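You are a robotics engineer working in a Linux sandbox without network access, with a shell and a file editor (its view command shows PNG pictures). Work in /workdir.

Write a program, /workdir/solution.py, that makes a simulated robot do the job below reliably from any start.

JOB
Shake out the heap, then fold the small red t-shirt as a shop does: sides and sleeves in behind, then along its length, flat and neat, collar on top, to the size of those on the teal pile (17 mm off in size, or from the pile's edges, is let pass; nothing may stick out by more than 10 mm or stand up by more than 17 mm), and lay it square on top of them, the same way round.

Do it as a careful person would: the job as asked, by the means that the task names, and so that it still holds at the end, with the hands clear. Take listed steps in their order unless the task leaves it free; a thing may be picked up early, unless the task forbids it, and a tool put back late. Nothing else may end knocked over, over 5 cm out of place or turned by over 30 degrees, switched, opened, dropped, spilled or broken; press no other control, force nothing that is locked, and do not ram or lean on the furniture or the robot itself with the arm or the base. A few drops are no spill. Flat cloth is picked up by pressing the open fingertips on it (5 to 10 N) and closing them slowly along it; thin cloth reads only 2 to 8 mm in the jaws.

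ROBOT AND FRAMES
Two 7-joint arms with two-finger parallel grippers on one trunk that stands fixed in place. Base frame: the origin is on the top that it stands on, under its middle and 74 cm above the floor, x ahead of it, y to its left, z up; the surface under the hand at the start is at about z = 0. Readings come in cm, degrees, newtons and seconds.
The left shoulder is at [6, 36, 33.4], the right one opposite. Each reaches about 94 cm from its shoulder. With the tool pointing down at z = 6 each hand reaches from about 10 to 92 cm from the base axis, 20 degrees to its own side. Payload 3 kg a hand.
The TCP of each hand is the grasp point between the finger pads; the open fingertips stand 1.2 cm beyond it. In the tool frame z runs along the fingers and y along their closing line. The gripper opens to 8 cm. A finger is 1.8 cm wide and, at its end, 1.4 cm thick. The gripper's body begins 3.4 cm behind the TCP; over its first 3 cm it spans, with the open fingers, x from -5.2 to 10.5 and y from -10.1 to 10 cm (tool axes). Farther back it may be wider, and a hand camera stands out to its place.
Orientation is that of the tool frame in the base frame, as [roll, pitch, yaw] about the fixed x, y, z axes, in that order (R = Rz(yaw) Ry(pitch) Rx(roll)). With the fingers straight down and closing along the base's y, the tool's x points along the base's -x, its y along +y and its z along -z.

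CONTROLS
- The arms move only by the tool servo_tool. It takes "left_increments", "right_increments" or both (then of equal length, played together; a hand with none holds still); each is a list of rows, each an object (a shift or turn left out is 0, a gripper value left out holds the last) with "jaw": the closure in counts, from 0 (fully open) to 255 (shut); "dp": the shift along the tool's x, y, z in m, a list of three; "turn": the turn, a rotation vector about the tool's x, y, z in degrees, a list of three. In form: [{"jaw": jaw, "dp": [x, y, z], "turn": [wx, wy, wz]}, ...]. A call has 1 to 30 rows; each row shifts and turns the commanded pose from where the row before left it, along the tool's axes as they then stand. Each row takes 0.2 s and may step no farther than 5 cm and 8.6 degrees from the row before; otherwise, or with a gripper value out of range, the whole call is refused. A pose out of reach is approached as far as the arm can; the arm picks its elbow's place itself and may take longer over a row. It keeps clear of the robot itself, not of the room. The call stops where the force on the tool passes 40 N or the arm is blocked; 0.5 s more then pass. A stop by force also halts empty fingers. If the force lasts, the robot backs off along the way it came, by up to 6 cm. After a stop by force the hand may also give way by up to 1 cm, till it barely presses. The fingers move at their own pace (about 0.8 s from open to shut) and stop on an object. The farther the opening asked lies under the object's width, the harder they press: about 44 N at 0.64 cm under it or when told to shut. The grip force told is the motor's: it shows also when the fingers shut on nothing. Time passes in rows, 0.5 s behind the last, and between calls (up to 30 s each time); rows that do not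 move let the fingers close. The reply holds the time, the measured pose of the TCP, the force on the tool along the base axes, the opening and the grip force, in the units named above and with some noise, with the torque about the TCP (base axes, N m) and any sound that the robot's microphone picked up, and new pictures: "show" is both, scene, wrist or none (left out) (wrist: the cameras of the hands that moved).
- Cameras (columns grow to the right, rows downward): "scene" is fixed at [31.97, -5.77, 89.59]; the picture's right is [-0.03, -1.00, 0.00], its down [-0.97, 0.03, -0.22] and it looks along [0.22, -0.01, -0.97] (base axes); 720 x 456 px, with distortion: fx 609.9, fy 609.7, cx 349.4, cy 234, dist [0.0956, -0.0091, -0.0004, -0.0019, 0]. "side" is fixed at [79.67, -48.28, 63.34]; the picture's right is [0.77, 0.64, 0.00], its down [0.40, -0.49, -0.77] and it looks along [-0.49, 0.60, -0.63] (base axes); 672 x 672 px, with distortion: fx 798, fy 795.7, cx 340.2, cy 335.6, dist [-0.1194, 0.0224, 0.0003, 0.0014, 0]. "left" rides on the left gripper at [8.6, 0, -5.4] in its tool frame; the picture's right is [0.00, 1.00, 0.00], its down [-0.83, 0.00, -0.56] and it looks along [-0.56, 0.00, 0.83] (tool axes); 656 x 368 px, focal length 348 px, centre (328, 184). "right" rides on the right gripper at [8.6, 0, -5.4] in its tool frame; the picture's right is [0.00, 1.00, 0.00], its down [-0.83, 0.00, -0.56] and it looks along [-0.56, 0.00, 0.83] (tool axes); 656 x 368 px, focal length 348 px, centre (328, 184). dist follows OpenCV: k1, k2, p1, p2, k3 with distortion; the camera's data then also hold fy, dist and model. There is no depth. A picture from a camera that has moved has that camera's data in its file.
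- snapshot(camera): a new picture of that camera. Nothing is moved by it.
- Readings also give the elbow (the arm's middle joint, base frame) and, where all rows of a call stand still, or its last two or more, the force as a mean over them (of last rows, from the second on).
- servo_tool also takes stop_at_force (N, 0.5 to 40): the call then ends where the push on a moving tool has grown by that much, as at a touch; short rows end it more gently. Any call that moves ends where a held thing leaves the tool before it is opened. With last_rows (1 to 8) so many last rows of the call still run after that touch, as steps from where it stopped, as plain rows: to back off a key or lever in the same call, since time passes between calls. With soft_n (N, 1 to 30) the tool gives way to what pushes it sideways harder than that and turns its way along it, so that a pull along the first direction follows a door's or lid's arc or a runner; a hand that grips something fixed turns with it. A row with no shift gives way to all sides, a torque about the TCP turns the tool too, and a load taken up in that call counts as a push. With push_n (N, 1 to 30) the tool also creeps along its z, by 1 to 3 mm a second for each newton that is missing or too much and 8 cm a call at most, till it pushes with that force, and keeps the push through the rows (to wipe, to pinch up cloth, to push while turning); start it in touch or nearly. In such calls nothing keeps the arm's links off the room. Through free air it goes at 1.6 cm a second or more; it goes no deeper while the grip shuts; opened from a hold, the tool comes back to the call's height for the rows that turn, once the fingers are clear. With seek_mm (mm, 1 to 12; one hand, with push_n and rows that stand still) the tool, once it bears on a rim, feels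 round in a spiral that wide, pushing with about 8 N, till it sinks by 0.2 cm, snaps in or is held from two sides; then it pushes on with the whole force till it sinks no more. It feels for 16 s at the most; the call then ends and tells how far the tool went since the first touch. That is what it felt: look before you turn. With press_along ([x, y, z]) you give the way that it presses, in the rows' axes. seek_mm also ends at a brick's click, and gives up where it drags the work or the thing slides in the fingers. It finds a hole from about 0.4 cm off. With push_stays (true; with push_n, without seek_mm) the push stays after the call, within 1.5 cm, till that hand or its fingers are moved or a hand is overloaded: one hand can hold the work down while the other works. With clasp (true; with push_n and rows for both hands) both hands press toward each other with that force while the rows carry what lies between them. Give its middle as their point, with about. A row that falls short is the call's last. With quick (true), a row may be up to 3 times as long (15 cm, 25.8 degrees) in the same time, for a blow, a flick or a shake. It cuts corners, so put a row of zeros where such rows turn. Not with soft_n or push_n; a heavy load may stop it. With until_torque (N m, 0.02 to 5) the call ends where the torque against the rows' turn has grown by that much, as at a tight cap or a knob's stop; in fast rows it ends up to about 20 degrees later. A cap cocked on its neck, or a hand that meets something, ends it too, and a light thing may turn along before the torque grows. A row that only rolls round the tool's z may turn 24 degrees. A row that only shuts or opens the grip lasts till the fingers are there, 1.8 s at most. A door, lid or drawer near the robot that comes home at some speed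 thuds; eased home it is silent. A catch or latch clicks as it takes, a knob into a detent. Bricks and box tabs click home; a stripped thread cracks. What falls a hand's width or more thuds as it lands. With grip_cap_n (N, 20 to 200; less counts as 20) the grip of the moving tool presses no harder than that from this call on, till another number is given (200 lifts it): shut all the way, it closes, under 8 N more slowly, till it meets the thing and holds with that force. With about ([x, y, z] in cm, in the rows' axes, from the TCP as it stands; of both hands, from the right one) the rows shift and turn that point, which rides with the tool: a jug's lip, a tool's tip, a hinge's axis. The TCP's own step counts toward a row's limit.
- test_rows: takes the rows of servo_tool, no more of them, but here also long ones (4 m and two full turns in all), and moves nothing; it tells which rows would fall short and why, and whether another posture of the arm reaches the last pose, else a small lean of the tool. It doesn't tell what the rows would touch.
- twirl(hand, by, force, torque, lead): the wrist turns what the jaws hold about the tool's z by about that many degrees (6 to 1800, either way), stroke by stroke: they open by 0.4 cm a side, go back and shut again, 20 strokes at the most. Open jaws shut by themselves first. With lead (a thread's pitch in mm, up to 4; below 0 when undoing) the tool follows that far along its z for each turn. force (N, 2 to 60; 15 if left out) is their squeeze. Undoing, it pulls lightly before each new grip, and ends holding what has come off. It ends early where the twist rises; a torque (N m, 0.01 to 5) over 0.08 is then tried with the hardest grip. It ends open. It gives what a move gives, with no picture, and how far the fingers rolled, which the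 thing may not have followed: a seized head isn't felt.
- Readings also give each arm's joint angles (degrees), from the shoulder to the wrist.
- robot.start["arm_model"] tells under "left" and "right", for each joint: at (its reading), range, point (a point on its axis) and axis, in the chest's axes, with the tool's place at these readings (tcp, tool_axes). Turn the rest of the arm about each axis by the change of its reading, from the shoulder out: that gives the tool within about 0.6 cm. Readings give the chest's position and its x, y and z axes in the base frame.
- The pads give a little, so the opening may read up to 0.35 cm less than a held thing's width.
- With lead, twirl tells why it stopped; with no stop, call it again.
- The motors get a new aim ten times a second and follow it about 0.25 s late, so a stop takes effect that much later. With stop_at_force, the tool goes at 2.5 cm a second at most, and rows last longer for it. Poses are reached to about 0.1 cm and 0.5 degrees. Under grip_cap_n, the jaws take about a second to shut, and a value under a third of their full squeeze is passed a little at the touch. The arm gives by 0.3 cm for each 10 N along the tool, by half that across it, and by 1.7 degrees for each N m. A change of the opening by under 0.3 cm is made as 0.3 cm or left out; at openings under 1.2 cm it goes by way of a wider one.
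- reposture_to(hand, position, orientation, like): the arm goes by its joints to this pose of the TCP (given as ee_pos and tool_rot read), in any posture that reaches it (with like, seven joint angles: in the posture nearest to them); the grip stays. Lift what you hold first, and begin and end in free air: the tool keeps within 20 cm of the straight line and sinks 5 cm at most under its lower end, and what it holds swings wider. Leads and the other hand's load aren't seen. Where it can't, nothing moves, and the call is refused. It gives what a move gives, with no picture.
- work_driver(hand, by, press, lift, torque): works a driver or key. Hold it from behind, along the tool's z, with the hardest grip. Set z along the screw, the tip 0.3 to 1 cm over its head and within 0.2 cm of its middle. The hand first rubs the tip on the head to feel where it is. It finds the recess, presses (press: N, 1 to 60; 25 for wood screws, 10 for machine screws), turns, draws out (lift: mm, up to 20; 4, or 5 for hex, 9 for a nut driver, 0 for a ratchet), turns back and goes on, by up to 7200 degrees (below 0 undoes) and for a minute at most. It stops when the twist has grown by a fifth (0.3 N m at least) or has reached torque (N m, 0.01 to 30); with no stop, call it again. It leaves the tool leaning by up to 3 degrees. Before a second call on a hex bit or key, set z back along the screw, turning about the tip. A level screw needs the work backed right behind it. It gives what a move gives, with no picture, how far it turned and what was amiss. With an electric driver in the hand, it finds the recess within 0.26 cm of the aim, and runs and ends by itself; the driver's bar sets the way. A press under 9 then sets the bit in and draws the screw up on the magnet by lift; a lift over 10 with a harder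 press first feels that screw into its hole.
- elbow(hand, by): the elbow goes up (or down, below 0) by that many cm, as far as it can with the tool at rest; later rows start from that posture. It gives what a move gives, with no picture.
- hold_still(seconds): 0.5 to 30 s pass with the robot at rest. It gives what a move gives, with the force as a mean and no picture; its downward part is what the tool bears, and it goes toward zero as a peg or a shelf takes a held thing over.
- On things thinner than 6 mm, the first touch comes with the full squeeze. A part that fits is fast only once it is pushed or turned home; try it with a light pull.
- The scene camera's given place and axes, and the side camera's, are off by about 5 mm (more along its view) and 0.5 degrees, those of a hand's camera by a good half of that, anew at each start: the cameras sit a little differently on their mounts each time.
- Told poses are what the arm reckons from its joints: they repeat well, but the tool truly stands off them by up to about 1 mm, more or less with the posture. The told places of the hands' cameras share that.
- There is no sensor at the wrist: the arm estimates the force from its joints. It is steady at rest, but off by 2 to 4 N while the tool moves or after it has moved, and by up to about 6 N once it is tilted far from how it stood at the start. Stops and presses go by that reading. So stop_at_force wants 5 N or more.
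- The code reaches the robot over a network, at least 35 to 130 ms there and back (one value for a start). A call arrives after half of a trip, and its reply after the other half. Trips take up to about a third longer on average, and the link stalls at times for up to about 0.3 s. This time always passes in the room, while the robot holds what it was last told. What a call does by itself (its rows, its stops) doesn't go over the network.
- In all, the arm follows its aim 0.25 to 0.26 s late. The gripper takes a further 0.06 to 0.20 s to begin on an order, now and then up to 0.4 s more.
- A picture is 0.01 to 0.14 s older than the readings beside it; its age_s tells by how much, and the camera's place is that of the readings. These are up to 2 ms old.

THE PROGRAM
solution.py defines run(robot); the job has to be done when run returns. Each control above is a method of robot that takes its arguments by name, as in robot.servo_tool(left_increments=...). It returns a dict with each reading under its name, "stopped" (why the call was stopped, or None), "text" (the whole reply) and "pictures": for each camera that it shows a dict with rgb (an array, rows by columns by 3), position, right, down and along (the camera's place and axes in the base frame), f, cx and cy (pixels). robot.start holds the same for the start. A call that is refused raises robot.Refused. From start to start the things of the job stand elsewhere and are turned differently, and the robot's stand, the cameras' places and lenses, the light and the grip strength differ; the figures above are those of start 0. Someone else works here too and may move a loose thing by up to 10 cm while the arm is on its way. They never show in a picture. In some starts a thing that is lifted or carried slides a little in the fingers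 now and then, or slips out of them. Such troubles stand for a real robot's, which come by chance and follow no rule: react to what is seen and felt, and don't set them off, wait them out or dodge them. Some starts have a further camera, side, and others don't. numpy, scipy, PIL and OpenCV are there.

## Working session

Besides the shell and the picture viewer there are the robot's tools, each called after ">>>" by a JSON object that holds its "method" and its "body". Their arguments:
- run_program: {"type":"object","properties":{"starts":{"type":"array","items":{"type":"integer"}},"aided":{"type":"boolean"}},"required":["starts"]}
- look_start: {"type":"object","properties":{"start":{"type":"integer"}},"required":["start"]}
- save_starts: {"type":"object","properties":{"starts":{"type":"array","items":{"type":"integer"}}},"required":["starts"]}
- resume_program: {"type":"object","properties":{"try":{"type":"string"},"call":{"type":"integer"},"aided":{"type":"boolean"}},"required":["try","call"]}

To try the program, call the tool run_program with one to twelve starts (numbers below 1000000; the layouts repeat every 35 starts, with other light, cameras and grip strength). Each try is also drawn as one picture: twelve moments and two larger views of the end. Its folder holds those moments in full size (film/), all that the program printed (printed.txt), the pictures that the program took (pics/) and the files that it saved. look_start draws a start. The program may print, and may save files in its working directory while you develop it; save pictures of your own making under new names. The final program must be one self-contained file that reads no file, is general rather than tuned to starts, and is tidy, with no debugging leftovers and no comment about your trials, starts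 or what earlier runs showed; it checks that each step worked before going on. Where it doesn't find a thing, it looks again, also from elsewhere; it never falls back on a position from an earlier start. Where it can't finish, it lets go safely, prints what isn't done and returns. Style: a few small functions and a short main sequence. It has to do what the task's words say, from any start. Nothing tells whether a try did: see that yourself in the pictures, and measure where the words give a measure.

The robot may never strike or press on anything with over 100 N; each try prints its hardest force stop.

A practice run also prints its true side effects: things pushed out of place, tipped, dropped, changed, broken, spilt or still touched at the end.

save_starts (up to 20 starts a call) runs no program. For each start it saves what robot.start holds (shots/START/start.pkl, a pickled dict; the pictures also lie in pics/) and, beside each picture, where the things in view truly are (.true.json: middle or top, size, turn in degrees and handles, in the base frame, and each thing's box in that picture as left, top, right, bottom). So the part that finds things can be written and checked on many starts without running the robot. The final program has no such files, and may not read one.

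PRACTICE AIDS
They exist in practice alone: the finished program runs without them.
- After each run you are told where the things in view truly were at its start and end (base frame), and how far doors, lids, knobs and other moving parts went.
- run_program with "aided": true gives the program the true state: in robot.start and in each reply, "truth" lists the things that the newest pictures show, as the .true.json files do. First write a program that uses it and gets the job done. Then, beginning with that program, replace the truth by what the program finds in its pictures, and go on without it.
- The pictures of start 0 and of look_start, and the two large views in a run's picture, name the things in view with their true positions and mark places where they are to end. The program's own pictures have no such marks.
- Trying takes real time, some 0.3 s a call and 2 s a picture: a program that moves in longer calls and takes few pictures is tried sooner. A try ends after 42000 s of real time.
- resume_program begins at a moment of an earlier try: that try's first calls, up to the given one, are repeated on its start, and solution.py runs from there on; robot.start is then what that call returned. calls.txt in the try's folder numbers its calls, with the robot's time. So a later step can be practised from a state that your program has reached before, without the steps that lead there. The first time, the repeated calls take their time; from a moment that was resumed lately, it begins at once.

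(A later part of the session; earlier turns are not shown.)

```bash
cd /workdir && cat src/c_*.py
```

```text
# ---------------------------------------------------------------- the arms: reach and clearance
# A pose is [x, y, z, yaw, tilt x, tilt y] of the fingertips. Untilted, the fingers point down, close across
# the yaw and have their camera behind them; the tilt is the way and the angle by which they point aside.
# A station holds the poses of the left and the right hand, a path is an array of stations, and further
# leading axes hold alternative paths.

TIP = 1.2
CAMERA_PLACE, CAMERA_SLANT = np.array([8.6, 0, -5.4 - TIP]), 26
SHOULDERS = np.array([[6.0, 36.0, 33.4], [6.0, -36.0, 33.4]])
UPPER_ARM, FOREARM, WRIST_OFFSET, HAND_LENGTH = 32.7, 39.3, 8.8, 21.9
# The balls that stand for an arm. Three places and a radius each: for the upper arm along it, out of the elbow's
# crook and sideways; for the forearm likewise from the wrist back; for the hand in the tool's axes.
UPPER_BALLS = np.array([[0, 0, 6, 7], [0, 0, -6, 7], [15, 4, 0, 7.5], [32.7, 0, 5.5, 6.5], [32.7, 0, -5.5, 6.5]])
FORE_BALLS = np.array([[30, 6.3, 0, 6.5], [21, 4.5, 1.5, 7], [13, 2.8, 7.5, 3.7], [7, 1.5, 9, 3.3], [0, 0, 8, 5], [0, 0, 1, 5]])
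HAND_BALLS = np.array([[0, 0, -25.4, 5], [0, 0, -20.5, 4.8], [0, 0, -14.5, 4.8], [0, 6.8, -8.5, 3.8], [0, -6.8, -8.5, 3.8],
                       [8, 0, -7, 3.2], [0, 0, -7.5, 4.5]])
BALL_RADII = np.concatenate([UPPER_BALLS, FORE_BALLS, HAND_BALLS])[:, 3]
UNDERSIDE = np.array([[x, y, -4.6] for x, y in ((-5.2, 0), (10.5, 0), (-3, 10), (3, 10), (-3, -10), (3, -10),
                                                (0, 5), (0, -5), (9, 3), (9, -3), (5, 0))])
COLUMNS = np.array([[6, 36, 10.8, 11.5], [6, -36, 10.8, 11.5], [0, 0, 3.7, 7]])  # x, y, radius to keep out of, radius of the foot
TILTS = np.vstack([(0, 0)] + [size * direction(np.arange(0, 360, 360 / count))
                              for size, count in ((10, 6), (20, 8), (32, 10), (45, 10))])  # along and across the yaw
COMFORT = 2.0  # a margin beyond this is worth nothing more

MIDDLE = np.array([46.0, 0.0])  # of the space that both arms reach with ease
HOME = np.array([[47.0, 22, 44, -90, 0, 0], [47, -22, 44, 90, 0, 0]])


def poses(xy, z, yaw, tilt=np.zeros(2)):
    return np.stack(np.broadcast_arrays(xy[..., 0], xy[..., 1], z, yaw, tilt[..., 0], tilt[..., 1]), -1).astype(float)


def tool_axes(pose):
    """The tool's x, y and z axes as the rows of a matrix."""
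    angle, way = np.radians(norm(pose[..., 4:]))[..., None], unit(pose[..., 4:])
    rows = []
    for level in (-direction(pose[..., 3]), direction(pose[..., 3] + 90)):
        part = (level * way).sum(-1, keepdims=True)
        rows.append(np.concatenate([level + part * (np.cos(angle) - 1) * way, part * np.sin(angle)], -1))
    return np.stack(rows + [np.concatenate([np.sin(angle) * way, -np.cos(angle)], -1)], -2)


def middle_yaw(hand, xy):
    """The yaw at which the last joint stands in the middle of its range."""
    return heading(xy - SHOULDERS[hand, :2]) - 45 * SIDES[hand]


def square_to(axis, way):
    """The unit vector at right angles to an axis that is nearest to the given way."""
    return unit(way - (way * axis).sum(-1, keepdims=True) * axis)


def arm_at(hand, pose, room):
    """Middles of the balls that stand for an arm, and its margin of reach and of room for the hand."""
    shoulder, axes = SHOULDERS[hand], tool_axes(pose)
    along = axes[..., 2, :]
    top = pose[..., :3] - HAND_LENGTH * along
    offset = square_to(along, shoulder + (0, 0, 15) - top)
    wrist = top + WRIST_OFFSET * offset
    span, out = norm(wrist - shoulder), unit(wrist - shoulder)
    ahead = np.clip((span ** 2 + UPPER_ARM ** 2 - FOREARM ** 2) / (2 * span * UPPER_ARM), -1, 0.99)[..., None]
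    upper = ahead * out + np.sqrt(1 - ahead ** 2) * square_to(out, np.array([0, 0, 1]))
    elbow = shoulder + UPPER_ARM * upper
    fore = unit(elbow - wrist)
    upper_axes = np.stack([upper, square_to(upper, -out), unit(np.cross(upper, out))], -2)
    fore_axes = np.stack([fore, square_to(fore, out), SIDES[hand] * np.cross(offset, along)], -2)
    balls = np.concatenate([shoulder + UPPER_BALLS[:, :3] @ upper_axes, wrist[..., None, :] + FORE_BALLS[:, :3] @ fore_axes,
                            pose[..., None, :3] + HAND_BALLS[:, :3] @ axes], -2)

    twist = np.abs(pose[..., 3] - middle_yaw(hand, pose[..., :2]))
    bend = np.degrees(np.arccos(np.clip(-(fore * along).sum(-1), -1, 1)))
    leaning_back = -UPPER_ARM * (upper[..., :2] * unit(out[..., :2])).sum(-1)
    columns = norm(balls[..., 9:, None, :2] - COLUMNS[:, :2]) - COLUMNS[:, 2] - BALL_RADII[9:, None]
    body = pose[..., None, :3] + UNDERSIDE @ axes
    over_pile = np.maximum(1.6 - lookup(room.tray_depth, body[..., :2]), 3 * (body[..., 2] - room.pile_top - 0.5))
    over_tray = np.maximum(-2 * lookup(room.tray_depth, pose[..., :2]) - 8, 3 * (pose[..., 2] - room.pile_top + 1))
    return balls, np.min([71 - span, 1.5 * (span - 26), (155 - twist) / 5, (165 - bend) / 5, 2 * columns.min((-1, -2)),
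                          elbow[..., 0] + 3, 12 - leaning_back, lookup(room.air_depth, balls[..., 10:, :2]).min(-1),
                          over_pile.min(-1), over_tray, 4 * (body[..., 2].min(-1) - 0.8)], 0)


def gap_between(balls, others):
    squares = (balls ** 2).sum(-1)[..., None] + (others ** 2).sum(-1)[..., None, :] - 2 * balls @ others.swapaxes(-1, -2)
    return (np.sqrt(np.abs(squares)) - BALL_RADII - BALL_RADII[:, None]).min((-1, -2))


def margins(stations, room):
    """By how much each station is in reach and clear of the robot, the table and the pile."""
    found = []
    for part in np.array_split(stations.reshape(-1, 2, 6), stations.size // 12000 + 1):
        (left, left_margin), (right, right_margin) = (arm_at(hand, part[:, hand], room) for hand in BOTH)
        uncrossed = 5 + 20 * unit(part[:, LEFT, :2] - part[:, RIGHT, :2])[:, 1]
        found.append(np.min([left_margin, right_margin, uncrossed, gap_between(left, right)], 0))
    return np.concatenate(found).reshape(stations.shape[:-2])


def tilted(stations, room):
    """The stations with each hand at the tilt that gives the most room."""
    along, across = TILTS.T[:, :, None, None, None]
    across = np.where(stations[..., 2:3] < 4, 0, across)  # on the table both fingers have to touch
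    options = np.repeat(stations[None], len(TILTS), 0)
    options[..., 4:] += along * direction(stations[..., 3]) + across * direction(stations[..., 3] + 90)
    arms = [arm_at(hand, options[..., hand, :], room) for hand in BOTH]
    costs, rows = 0.03 * np.moveaxis(norm((options - stations)[..., 4:]), -1, 0), np.arange(len(stations))
    picks = [(np.minimum(margin, COMFORT) - cost).argmax(0) for (_, margin), cost in zip(arms, costs)]
    for hand in BOTH * 2:
        balls, margin = arms[hand]
        gap = gap_between(balls, arms[1 - hand][0][picks[1 - hand], rows])
        picks[hand] = (1.5 * np.minimum(margin, COMFORT) + np.minimum(gap, COMFORT) - 2 * costs[hand]).argmax(0)
    return np.stack([options[picks[hand], rows, hand] for hand in BOTH], -2)


def eased(paths, room):
    """The paths with the hands tilted where they are short of room, and each path's merit: its margin, less for tilts."""
    paths, found = paths.copy(), margins(paths, room)
    tight = np.argwhere((found < COMFORT) & (found.min(-1, keepdims=True) > -16))
    for first in range(0, len(tight), 60):
        index = tuple(tight[first:first + 60].T)
        paths[index] = tilted(paths[index], room)
        found[index] = margins(paths[index], room)
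    return paths, np.minimum(found, 1.5 * COMFORT).min(-1) - 0.03 * norm(paths[..., 4:]).mean((-1, -2))


def best_of(paths, room, bonus=0):
    """The best of some alternative paths."""
    paths, merits = eased(np.asarray(paths), room)
    if merits.max() < -1.5:
        raise Trouble("the arms have no room for the next move")
    return paths[np.argmax(np.where(merits < min(merits.max(), 0), -np.inf, merits + bonus))]


def facing_hands(left, right, left_z, right_z, turn):
    """Stations with the hands facing each other; at no turn the left one is to the left of the right one."""
    return np.stack(np.broadcast_arrays(poses(left, left_z, turn - 90), poses(right, right_z, turn + 90)), -2)


def parked(hand, room, other_poses):
    """A pose for a hand that is well aside and clear of the other one's poses."""
    spots = poses(SHOULDERS[hand, :2] + 40 * direction(SIDES[hand] * np.arange(40, -61, -10)), 32, -45 * SIDES[hand])
    balls, margin = arm_at(hand, spots, room)
    gap = gap_between(balls, arm_at(1 - hand, other_poses[:, None], room)[0]).min(0)
    return spots[np.argmax(np.minimum(np.minimum(margin, gap - 2), COMFORT))]


def one_hand(hand, line, room):
    """The path of one hand through a line of poses, with the other hand parked."""
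    return np.where(np.arange(2)[:, None] == hand, line[:, None], parked(1 - hand, room, line))


def swing(start, end, count=7):
    """Stations between two others, the hands turning about their middle."""
    k = np.linspace(0, 1, count + 2)[1:-1]
    path = start + k[:, None, None] * (end - start)
    first, last = (station[LEFT, :2] - station[RIGHT, :2] for station in (start, end))
    angles = [wrap(heading(line), station[:, 3].mean() + 90) for line, station in ((first, start), (last, end))]
    half = np.interp(k, (0, 1), (norm(first), norm(last)))[:, None] / 2 * direction(np.interp(k, (0, 1), angles))
    path[..., :2] = path[..., :2].mean(1, keepdims=True) + SIDES[:, None] * half[:, None]
    return path


def moved(station, by=(0, 0), z=None):
    """The station shifted over the table, and set to another height."""
    station = station + np.r_[by, 0, 0, 0, 0]
    if z is not None:
        station[..., 2] = z
    return station


# ---------------------------------------------------------------- the arms: moving

class Rig:
    """The robot with its latest readings."""

    def __init__(self, robot):
        self.robot, self.now, self.room = robot, robot.start, EMPTY_ROOM

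    def tool(self, hand):
        turn = Rotation.from_euler("xyz", self.now[NAMES[hand] + "_tool_rot"], degrees=True)
        return np.array(self.now[NAMES[hand] + "_ee_pos"]), turn

    def pose(self, hand):
        place, turn = self.tool(hand)
        _, closing, along = turn.as_matrix().T
        tip, tilt = place + TIP * along, unit(along[:2]) * np.degrees(np.arccos(np.clip(-along[2], -1, 1)))
        untilted = tool_axes(poses(tip, 0, 0, tilt)) @ closing
        return poses(tip, tip[2], wrap(heading(untilted * (-1, 1, 1)) - 90, middle_yaw(hand, tip[:2])), tilt)

    def station(self):
        return np.stack([self.pose(hand) for hand in BOTH])

    def is_at(self, station, hands):
        return norm((self.station() - station)[hands, :3]).max() < 2

    def gaps(self, hands=BOTH):
        return np.array([self.now[NAMES[hand] + "_finger_gap"] for hand in hands])

    def holds(self, hands=BOTH):
        return self.gaps(hands).min() > 0.08

    def check_hold(self, hands=BOTH):
        require(self.holds(hands), "the cloth slipped out of the fingers")

    def rows(self, hand, path, jaws):
        place, turn = self.tool(hand)
        rows = []
        for index, pose in enumerate(path[:, hand]):
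            axes = tool_axes(pose)
            next_place, next_turn = pose[:3] - TIP * axes[2], Rotation.from_matrix(axes.T)
            rows.append({"dp": (turn.inv().apply(next_place - place) / 100).tolist(),
                         "turn": (turn.inv() * next_turn).as_rotvec(degrees=True).tolist()})
            if index in jaws:
                rows[-1]["jaw"] = int(round(255 * (1 - jaws[index] / 8)))
            place, turn = next_place, next_turn
        return rows

    def play(self, path, hands=BOTH, jaws=(), **options):
        """One call with a row for each station; jaws maps row numbers to openings."""
        rows = {NAMES[hand] + "_increments": self.rows(hand, np.asarray(path), jaws) for hand in hands}
        self.now = self.robot.servo_tool(**rows, **options)

    def go(self, *legs, hands=BOTH, step=4.6, opening=None, **options):
        """Move through stations and paths, and check that the hands got there."""
        path = np.concatenate([np.reshape(leg, (-1, 2, 6)) for leg in (self.station(),) + legs])
        moves = np.diff(path, axis=0)[:, hands]
        turning = (np.abs(moves[..., 3]) + 0.6 * norm(moves[..., 4:])) / 7 + norm(moves[..., 4:]) / 17
        ends = np.r_[0, np.cumsum(np.maximum((norm(moves[..., :3]) + 0.15 * turning) / step, turning).max(1) + 1e-3)]
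        at = np.linspace(0, ends[-1], int(ends[-1]) + 2)[1:]
        rows = np.stack([np.interp(at, ends, column) for column in path.reshape(-1, 12).T], -1).reshape(-1, 2, 6)
        for first in range(0, len(rows), 30):
            part = rows[first:first + 30]
            self.play(part, hands, () if opening is None or first else {0: opening}, **options)
            if self.now["stopped"] and "stop_at_force" in options:
                return
            if self.now["stopped"] or not self.is_at(part[-1], hands):
                raise Trouble("a move was cut short: %s" % (self.now["stopped"] or "out of reach"))

    def reposture(self, hand, pose):
        """Take one hand to a pose by the joints, with the elbow up."""
        axes, bearing = tool_axes(pose), heading(pose[:2] - SHOULDERS[hand, :2])
        self.now = self.robot.reposture_to(
            hand=NAMES[hand], position=(pose[:3] - TIP * axes[2]).tolist(),
            orientation=Rotation.from_matrix(axes.T).as_euler("xyz", degrees=True).tolist(),
            like=np.array([-SIDES[hand] * bearing, 0, 0, 125, 0, 55, SIDES[hand] * (pose[3] - bearing)]).tolist())
        if self.now["stopped"]:
            raise Trouble("a move was cut short: %s" % self.now["stopped"])

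    def jump(self, goal, room):
        """Take the empty hands to a station in free air, one after the other."""
        here = self.station()
        if here[:, 2].min() < 15:
            raised = moved(here, 4 * unit(MIDDLE - here[:, :2].mean(0)), np.maximum(here[:, 2], 18))
            with suppress(Trouble):
                self.go(eased(raised[None], room)[0])
        halfway = margins(np.where(np.eye(2, dtype=bool)[..., None], goal, self.station()), room)
        first, aside = np.argmax(halfway), [parked(hand, room, goal[None, 1 - hand]) for hand in BOTH]
        plans = [[(hand, goal), (1 - hand, goal)] for hand in (first, 1 - first) if halfway[hand] > -3]
        plans += [[(1 - hand, aside), (hand, goal), (1 - hand, goal)] for hand in (first, 1 - first)]
        plans += [[(first, HOME), (1 - first, aside), (first, goal), (1 - first, goal)]]
        for plan in plans:
            with suppress(self.robot.Refused):
                for hand, station in plan:
                    if np.abs(self.pose(hand) - station[hand]).max() > 2:
                        self.reposture(hand, station[hand])
                return
        raise Trouble("the arms find no way to the next place")

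    def raise_elbows(self):
        for hand in BOTH:
            if norm(arm_at(hand, self.pose(hand), EMPTY_ROOM)[0][3:5].mean(0) - self.now[NAMES[hand] + "_elbow"]) > 9:
                with suppress(self.robot.Refused):
                    self.now = self.robot.elbow(hand=NAMES[hand], by=20)

    def travel(self, goal, room, height, *then, **options):
        """Go to a station by the clearest of several ways at the given height, and then on."""
        here, ways = self.station(), []
        start, end = (poses(station, np.maximum(station[:, 2], height), station[:, 3]) for station in (here, goal))
        straight = start + np.linspace(0, 1, 9)[1:-1, None, None] * (end - start)
        for way in (straight, swing(start, end)):
            for detour in ((0, 0), MIDDLE - way[3, :, :2].mean(0), (10, 0)):
                ways.append(np.concatenate([[start], way + np.hanning(9)[1:-1, None, None] * np.r_[detour, 0, 0, 0, 0], [end]]))
        spread = [norm(way[:, LEFT, :2] - way[:, RIGHT, :2]) for way in ways]
        strain = np.array([np.abs(line - np.linspace(line[0], line[-1], len(line))).max() for line in spread])
        self.go(best_of(ways, room, -0.3 * strain - np.tile((0, 0.8, 0.8), 2)), goal, *then, **options)

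    def picture(self, hand):
        picture = self.robot.snapshot(camera=NAMES[hand])["pictures"][NAMES[hand]]
        return {key: np.asarray(picture[key]) for key in ("rgb", "position", "right", "down", "along", "f", "cx", "cy")}
```

```bash
cd /workdir && cat src/d_*.py src/e_*.py
```

```text
# ---------------------------------------------------------------- finding things

Box = namedtuple("Box", "frame width length")  # the frame's origin is the middle
Room = namedtuple("Room", "table free_depth air_depth tray_depth pile_top")
EMPTY_ROOM = Room(None, None, np.full(MAP_XY.shape[:2], 99.0), np.full(MAP_XY.shape[:2], -99.0), 0.0)
PILE_TOP = 4.2  # a tray and two folded shirts
TRAY_RIM = 2.8  # how far the tray stands out round them

# Half the outline of a flat t-shirt of this cut, from the hem's middle round to the neck.
HEM_CORNER, ARMPIT, CUFF_LOW, CUFF_HIGH, SHOULDER, NECK_SIDE, NECK = HALF_SHIRT = np.array(
    [(15.9, 0), (15.9, 23.8), (20, 25), (24, 33), (14, 39.1), (5.2, 42.5), (0, 41.5)])
MIRROR = np.array([-1, 1])
SHIRT = trace(np.vstack([HALF_SHIRT, HALF_SHIRT[::-1] * MIRROR, HEM_CORNER]))
BODY = SHIRT[(SHIRT[:, 1] < ARMPIT[1] - 2) | (np.abs(SHIRT[:, 0]) < SHOULDER[0] - 1)]


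def survey(rig, room, aside=0):
    """Pictures of the whole table from both hands."""
    pictures = []
    for tilt in (0, -23, -45):
        rig.jump(poses(np.array([[42, 20 + aside], [42, -20 - aside]]), 47, 0, np.array([tilt, 0])), room)
        pictures += [rig.picture(hand) for hand in BOTH]
    return pictures


def opposite_views(rig, room, target, angle, distance, slant):
    """Two pictures of a point [x, y, z] by one hand, slanting in from opposite sides, best along the angle."""
    options = []
    for hand, off, less, aside in product(BOTH, (0, 20, -20, 45, -45, 70, -70, 90), (0, 5, 10), (0, 8, -8)):
        yaws, lean = wrap(angle + off, middle_yaw(hand, target[:2]) - 90, 180) + np.array([0, 180]), slant - less
        pose = poses(target, target[2] + distance * np.cos(np.radians(lean)), yaws, (lean - CAMERA_SLANT) * direction(yaws))
        pose[:, :2] -= distance * np.sin(np.radians(lean)) * direction(yaws) + aside * direction(yaws[0] + 90)
        pose[:, :3] -= CAMERA_PLACE @ tool_axes(pose)
        path = one_hand(hand, pose, room)
        cost = abs(off) / 60 + less / 5 + abs(aside) / 6 + 0.01 * norm(target - SHOULDERS[hand])
        options.append((min(2 * margins(path, room).min(), 4) - cost, hand, path))
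    _, hand, path = max(options, key=lambda option: option[0])
    pictures = []
    for station in sorted(best_of([path], room) if margins(path, room).min() < 0 else path,
                          key=lambda station: abs(station - rig.station())[hand, 3]):
        rig.jump(station, room)
        pictures.append(balanced(rig.picture(hand), room.table))
    return pictures


def box_round(mask, angle):
    """The least rectangle round a mask, with its length nearest to the given angle."""
    points = MAP_XY[mask]
    frames = [Frame(np.zeros(2), angle + turn) for turn in np.arange(-45, 45, 0.5)]
    ends = np.array([np.percentile(frame.local(points[::3]), (0.5, 99.5), axis=0) for frame in frames])
    frame = frames[np.argmin(np.diff(ends, axis=1).prod(-1))]
    low, high = np.percentile(frame.local(points), (0.05, 99.95), axis=0)
    return Box(Frame(frame.at((low + high) / 2), frame.angle), *(high - low + CELL))


def patch_in(pictures, test, z, where):
    return largest(opened(agreed(pictures, test, z) & where, 0.6))


def aligned(pictures, test, z, where):
    """Two opposite views, each moved half way to the other, which cancels the camera's mounting error."""
    masks = [patch_in([picture], test, z, where).astype(np.float32) for picture in pictures]
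    both = np.logical_and(*(sample(picture, MAP_XY, z)[1] for picture in pictures)) & where
    first, second = (np.where(both, 2 * mask - 1, 0).astype(np.float32) for mask in masks)
    match = cv2.matchTemplate(np.pad(first, 12), second * (depth_in(both) > 12 * CELL), cv2.TM_CCORR)
    shift = np.r_[CELL * (np.array(np.unravel_index(match.argmax(), match.shape)) - 12), 0]
    return [dict(picture, position=picture["position"] + k * shift) for picture, k in zip(pictures, (-0.5, 0.5))]


def measure_pile(pictures, where):
    """The top shirt of the pile; its frame points to the collar, which is the end with the blunt corners."""
    mask = patch_in(pictures, is_teal, PILE_TOP, where)
    if not mask.any():
        raise Trouble("the pile is not in view")
    box = box_round(mask, 0)
    whole = patch_in(aligned(pictures, is_teal, PILE_TOP - 1, where), is_teal, PILE_TOP - 1, where)
    fills = []
    for angle in box.frame.angle + np.arange(0, 360, 90):
        end = box_round(whole, angle)
        strip = np.stack(np.meshgrid(np.linspace(-0.45, 0.45, 30) * end.width, end.length / 2 - np.linspace(0.2, 2.5, 12)), -1)
        fills.append((lookup(whole, end.frame.at(strip)).mean() + (end.width > end.length), angle, end))
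    _, angle, end = min(fills)
    return Box(Frame(box.frame.origin, angle), end.width, end.length)


def room_round(table, pile):
    """What is free on the table, given the pile on its tray and the robot's feet."""
    box = box_round(pile, 0)
    tray = depth_in((np.abs(box.frame.local(MAP_XY)) < np.divide(box[1:], 2) + TRAY_RIM).all(-1))
    feet = (norm(MAP_XY[..., None, :] - COLUMNS[:, :2]) - COLUMNS[:, 3]).min(-1)
    air = np.maximum(depth_in(table) + 3, np.minimum(34 - np.abs(MAP_XY[..., 1]), 62 - MAP_XY[..., 0]))
    return Room(table, np.min([depth_in(table) + 1, -tray - 1, feet], 0), air, tray, 5.0)


def free_spot(room):
    """A place within easy reach with bare table all round."""
    return MAP_XY.reshape(-1, 2)[(np.minimum(room.free_depth, 22) - 0.3 * norm(MAP_XY - MIDDLE)).argmax()]


def red_patch(pictures, table, z=0.3):
    mask = patch_in(pictures, is_red, z, depth_in(table) > -0.5)
    require(area(mask) > 80, "the red shirt is not in view")
    return mask


def corners_of(mask, reach):
    """The convex corners of a mask's outline, with how far the outline turns at each."""
    contour = max(cv2.findContours(mask.astype(np.uint8), cv2.RETR_EXTERNAL, cv2.CHAIN_APPROX_NONE)[0], key=len)
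    points = MAP_XY[contour[:, 0, 1], contour[:, 0, 0]]
    points = trace(np.vstack([points, points[:1]]), 0.25)[:-1]
    count = int(reach / 0.25)
    turn = wrap(heading(np.roll(points, -count, 0) - points) - heading(points - np.roll(points, count, 0)))
    turn *= np.sign(turn.sum())
    peaks = (turn >= np.max([np.roll(turn, k) for k in range(-count, count + 1)], 0)) & (turn > 25)
    return points[peaks], turn[peaks]


def is_new(pairs, tried):
    """Whether pairs of points differ from the pair that was tried last."""
    return norm(np.asarray(pairs)[..., None, :] - tried).min(-1, initial=np.inf).max(-1) > 7


def far_tips(mask, tried):
    """Pairs of tips that stick out of a crumpled shirt, the sharpest and farthest apart first."""
    tips, turn = corners_of(mask, 2.5)
    pairs = np.transpose(np.triu_indices(len(tips), 1))
    worth = norm(np.diff(tips[pairs], axis=1))[:, 0] + 0.03 * np.minimum(turn[pairs], 90).sum(1) + 30 * is_new(tips[pairs], tried)
    order = np.argsort(-worth)[:6]
    return tips[pairs[order]], worth[order]


def find_hem(mask, tried):
    """The best match of two square corners a hem's width apart: its frame, its width and its misfit."""
    depth, (tips, _), found = depth_in(mask), corners_of(mask, 3), [(None, 0, np.inf)]
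    for a in tips:
        for b in tips[np.abs(norm(tips - a) - 2 * HEM_CORNER[0] + 2) < 3.5]:
            frame, width = Frame((a + b) / 2, heading(a - b) - 90), norm(a - b)
            if lookup(depth, frame.at((0, 6))) > 0 and is_new((a, b), tried):
                rim = trace(np.array([(-1, 9), (-1, 0), (1, 0), (1, 9)]) * (width / 2, 1))
                misfit = [np.minimum(np.abs(lookup(depth, frame.at(line))), 3).mean() for line in (rim, SHIRT)]
                found.append((frame, width, misfit[0] + 0.2 * misfit[1] + 0.1 * abs(width - 2 * HEM_CORNER[0] + 2)))
    return min(found, key=lambda entry: entry[2])


def fitted(mask, frame, outline):
    """The frame, near the given one, in which an outline best follows the mask's edge."""
    depth = depth_in(mask)

    def misfit(change):
        points = Frame(frame.origin + change[:2], frame.angle + 2 * change[2]).at(outline)
        return np.minimum(np.abs(lookup(depth, points)), 2).mean()

    best = minimize(misfit, np.zeros(3), method="Nelder-Mead", options=dict(initial_simplex=np.eye(4, 3) * 1.5, xatol=0.02))
    return Frame(frame.origin + best.x[:2], frame.angle + 2 * best.x[2])


def edge_of(mask, frame, start, way):
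    """The last point of a mask on a line, in the frame's coordinates."""
    line = np.asarray(start, float) + np.arange(0, 45, 0.05)[:, None] * unit(way)
    return line[np.flatnonzero(np.r_[True, lookup(mask, frame.at(line))[1:]])[-1]]


def cuff_of(mask, frame, side):
    """The outermost point of a sleeve."""
    return max((edge_of(mask, frame, (0, v), (side, 0)) for v in range(25, 36)), key=lambda point: side * point[0])


def misfit_of(mask, frame, outline):
    """How far nine tenths of an outline lie from the mask's edge at the most."""
    return np.percentile(np.abs(lookup(depth_in(mask), frame.at(outline))), 90)


def centred(mask, frame, places):
    """The frame along the middle of a folded shirt, and the shirt's widths at the places v."""
    edges = np.array([[edge_of(mask, frame, (0, v), (side, 0))[0] for side in SIDES] for v in places])
    slope, offset = np.polyfit(places, edges.mean(1), 1)
    return Frame(frame.at((offset, 0)), frame.angle + np.degrees(slope)), edges @ SIDES


def bounds_of(mask, frame):
    """The least and the greatest [u, v] of a mask."""
    return np.percentile(frame.local(MAP_XY[mask]), (0.05, 99.95), axis=0)


def edges_of(mask, frame):
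    """The same for the main run of its four edges, whatever sticks out."""
    low, high = bounds_of(mask, frame)
    starts = [(low + high) / 2 + np.linspace(-0.4, 0.4, 17)[:, None] * (high - low) * (1 - way) for way in np.eye(2)]
    return np.array([[np.median([edge_of(mask, frame, start, sign * way) @ way for start in line])
                      for way, line in zip(np.eye(2), starts)] for sign in (-1, 1)])


def detail(picture, xy, z, fine, coarse):
    """The picture's fine pattern of light and dark on a grid of points."""
    brightness = np.log(sample(picture, xy, z)[0].sum(-1))
    return cv2.GaussianBlur(brightness, (0, 0), fine) - cv2.GaussianBlur(brightness, (0, 0), coarse)


def neckline_contrast(pictures, collar):
    """How clearly the deep arc of the front's neckline shows below the collar's tips."""
    step, scores = 0.06, []
    xy = collar.at(np.stack(np.meshgrid(np.arange(-7, 7, step), np.arange(-11, -2, step)), -1))
    u = np.arange(-4, 4, step)
    for picture in pictures:
        pattern = detail(picture, xy, 0.4, 1.5, 6)
        pattern = np.clip(pattern / pattern[:int(7 / step)].std(), -3, 3)
        scores.append(max(-pattern[((apex + 11 + bend * u ** 2) / step).astype(int), ((u + shift + 7) / step).astype(int)].mean()
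                          for apex in np.arange(-7.6, -5, 0.1) for bend in (0.08, 0.1, 0.12, 0.14)
                          for shift in np.arange(-1.5, 1.6, 0.25)))
    return np.mean(scores)


def relief(pictures, xy, heights):
    """For each point, the height at which two pictures match best; not a number where they match at none."""
    matches = []
    for z in heights:
        first, second = (detail(picture, xy, z, 0.8, 4) for picture in pictures)
        both, *each = (cv2.GaussianBlur(product, (0, 0), 5) for product in (first * second, first ** 2, second ** 2))
        matches.append(both / np.sqrt(each[0] * each[1] + 1e-12))
    return np.where(np.max(matches, 0) > 0.6, heights[np.argmax(matches, 0)], np.nan)


def unevenness(pictures, mask, frame):
    """How far the highest part of a packet on the pile stands above most of it."""
    xy = frame.at(np.stack(np.meshgrid(*[np.arange(*ends, 0.08) for ends in bounds_of(mask, frame).T]), -1))
    heights = np.where(lookup(depth_in(mask), xy) > 0.6, relief(pictures, xy, PILE_TOP + np.arange(0, 6, 0.1)), np.nan)
    if np.isnan(heights).all():
        return 0.0
    return cv2.erode(np.nan_to_num(heights), np.ones((11, 11))).max() - np.nanmedian(heights)


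def close_look(rig, room, frame, middle, distance):
    """Two opposite pictures of the cloth that lies round [v, z] of the frame, and its mask."""
    v, z = middle
    pictures = opposite_views(rig, room, np.r_[frame.at((0, v)), z], frame.angle, distance, 18)
    pictures = aligned(pictures, is_red, z, room.table)
    return pictures, red_patch(pictures, room.table, z)


def look_at_pile(rig, room):
    middle, angle = MAP_XY[room.tray_depth > 0].mean(0), box_round(room.tray_depth > 0, 0).frame.angle
    return measure_pile(opposite_views(rig, room, np.r_[middle, PILE_TOP], angle + 45, 46, 25), norm(MAP_XY - middle) < 26)


# ---------------------------------------------------------------- the paths of each step
# The functions take a frame, or many at once, and give both ways of sharing the work between the hands.

HEM_INSET = 1.6  # how far from its corners the hem is held
HEM_HALF = HEM_CORNER[0] - HEM_INSET
GRIP_HALF = 7.0  # how far from its middle the hem is held once the sides are in
CARRY_HALF = 5.9  # the same for the packet's fold; held farther out, the sides swing out as it hangs
PUT_DROP, PUT_ON, TAPER = 3.2, 0.6, (0, 0.9)
CHANCE = np.random.default_rng(0)
Lay = namedtuple("Lay", "merit frame way next_way half")


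def either_way(a, b, a_z, b_z, angle):
    """Paths with the left hand on a, and on b; a lies to the left of b, seen along the angle."""
    return np.stack([facing_hands(a, b, a_z, b_z, wrap(angle)), facing_hands(b, a, b_z, a_z, wrap(angle + 180))])


def paired(frame, a, b, turn=0):
    """Paths through two lines of [u, v, z]; a lies to the left of b, seen along the frame after the turn."""
    return either_way(frame.at(a[:, :2]), frame.at(b[:, :2]), a[:, 2], b[:, 2], frame.angle + turn)


def abreast(frame, half, v, z):
    """Paths with the hands side by side, across the frame."""
    line = np.stack(np.broadcast_arrays(half, np.asarray(v, float), z), -1)
    return paired(frame, line, line * (-1, 1, 1))


def pick_paths(frame, half=HEM_HALF, v=2.2):
    """Up from the table and toward the middle."""
    paths = abreast(frame, half, v, np.array([0, 18, 40]))
    paths[..., :2] += np.array([0, 0.3, 0.7])[:, None, None] * (MIDDLE - paths[..., :2].mean(-2, keepdims=True))
    return paths


def lay_paths(frame, half):
    """Slanting down and backward, so that the cloth trails out along the frame."""
    return abreast(frame, half, (47.2, 31.9, 17, 5.4, 2.2), (41, 27.4, 14.2, 2.6, 1))


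def arcs(grips, creases, way, arch, thickness, count):
    """For each grip, the line of [u, v, z] that carries it over its crease, and one point for the way out."""
    turn = np.linspace(0, np.pi, count)[:, None]
    reach = ((creases - grips) @ way)[:, None, None]
    lines = np.concatenate([grips[:, None] + way * reach * (1 - np.cos(turn)), thickness + arch * reach * np.sin(turn)], -1)
    return np.concatenate([lines, lines[:, -1:] + np.r_[4 * np.asarray(way), 5]], 1)


def side_fold_paths(frame, side, grips, width, thickness, count=9):
    """The first grip is at the sleeve, the second at the hem, where the crease runs farther in."""
    creases = side * np.array([[width / 2 + TAPER[0], 0], [width / 2 - TAPER[1], 0]])
    return paired(frame, *arcs(grips, creases, np.array([-side, 0]), 0.75, thickness, count), -90)


def single_paths(frame, line, room):
    """Paths of either hand alone through a line of [u, v, z], with its fingers closing across the frame."""
    xy = frame.at(line[:, :2])
    return np.stack([one_hand(hand, poses(xy, line[:, 2], wrap(frame.angle, middle_yaw(hand, xy.mean(0)), 180)), room)
                     for hand in BOTH])


def length_fold_paths(frame, grips, crease, count=9):
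    return paired(frame, *arcs(grips, np.array([0, crease]), np.array([0, 1]), 0.6, 2.2, count))


def transfer_paths(fold, bite, length, pile):
    """Up from the packet's fold, and down on the pile the other way, which turns the packet over."""
    hang, target = length - bite, Frame(pile.frame.origin, pile.frame.angle + 180)
    return (abreast(fold, CARRY_HALF, bite + hang * np.array([0, 0.1, 0.5, 0.6]), (0, 5, 0.7 * hang, hang + 9)),
            abreast(target, CARRY_HALF, length / 2 - bite + PUT_ON - np.array([hang + 3, hang + 3, hang / 2 + 3, 3, 0]),
                    PILE_TOP + np.array([hang + 7, hang + 2.5, hang / 2 + 2.5, PUT_DROP + 0.6, PUT_DROP])))


def merits_of(paths, room):
    return eased(paths, room)[1]


def spare_room(frames, outline, room):
    return reduce(np.minimum, (lookup(room.free_depth, frames.at([point]))[..., 0] for point in outline))


def frames_with_room(outline, room, most=600):
    """Frames spread over the table in which an outline lies on free wood and the hands come near its foot."""
    grid = np.stack(np.meshgrid(np.arange(10, 80, 2.5), np.arange(-60, 60, 2.5), np.arange(-180, 180, 10)), -1)
    grid = CHANCE.permutation(grid.reshape(-1, 1, 3))
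    spare = spare_room(Frame(grid[..., :2], grid[..., 2]), outline, room)
    grid = grid[spare >= min(1, np.sort(spare)[-150])]
    near = margins(abreast(Frame(grid[..., :2], grid[..., 2]), HEM_HALF, (2.2,), 0), room).max((0, 2))
    grid = grid[near >= min(-9, np.sort(near)[-50])][:most]
    return Frame(grid[..., :2], grid[..., 2])


def fold_merits(frames, pile, room):
    """How well the arms can fold a shirt that lies in these frames and take it to the pile."""
    crease = NECK_SIDE[1] - pile.length
    lift, put = transfer_paths(Frame(frames.at((0, crease)), frames.angle), 3, pile.length, pile)
    lift, put = merits_of(lift[..., ::3, :, :], room), merits_of(put, room)
    steps = [length_fold_paths(frames, np.array([(GRIP_HALF, 2.4), (-GRIP_HALF, 2.4)]), crease, 2)]
    for side in SIDES:
        steps.append(side_fold_paths(frames, side, np.array([(22.5, 29.5), (14.5, 1.5)]) * (side, 1), pile.width, 1, 2))
    transfer = np.minimum(lift.T, np.where(put == put.max(), np.inf, put)).max(-1)
    merits = np.array([transfer] + [merits_of(paths, room).max(0) for paths in steps])
    return 0.8 * merits.min(0) + 0.2 * merits.mean(0)


def best_lays(room, frames, spare, sequels, half):
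    """The best frame for each way to lay the shirt and each way to go on, whose merits are in `sequels`."""
    laying, lays = merits_of(lay_paths(frames, half), room), []
    for way in BOTH:
        for next_way, sequel in sequels:
            merits = 0.8 * np.min([laying[way], sequel, spare], 0) + 0.1 * (laying[way] + sequel + np.minimum(spare, 6))
            index = merits.argmax()
            lays.append(Lay(merits[index], Frame(frames.origin[index, 0], frames.angle[index, 0]), way, next_way, half))
    return lays


def lays_by_hem(pile, room):
    """Where the shirt can be laid flat by its hem: to be taken up afresh, and to be folded."""
    frames = frames_with_room(SHIRT[::3], room, 900)
    spare = np.minimum(spare_room(frames, SHIRT, room) - 1, spare_room(frames, [(-15, 43), (15, 43), (0, 46)], room))
    sequels = list(enumerate(merits_of(pick_paths(frames), room))) + [(None, fold_merits(frames, pile, room))]
    lays = best_lays(room, frames, spare, sequels, HEM_HALF + 0.5)
    return [lay for lay in lays if lay.next_way is not None], [lay for lay in lays if lay.next_way is None]


def lays_to_spread(room):
    """Where the shirt can be laid by its sleeves so that both hands then reach its hem."""
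    outline = trace(np.array([(-21, 0), (21, 0), (15, 12), (15, 34), (-15, 34), (-15, 12), (-21, 0)]), 4)
    frames = frames_with_room(outline, room, 1200)
    picks = list(enumerate(merits_of(pick_paths(Frame(frames.at((0, 27)), frames.angle + 180)), room)))
    spare = np.minimum(spare_room(frames, outline, room), spare_room(frames, [(-12, 44), (12, 44)], room) + 5)
    return best_lays(room, frames, spare, picks, 23)
```

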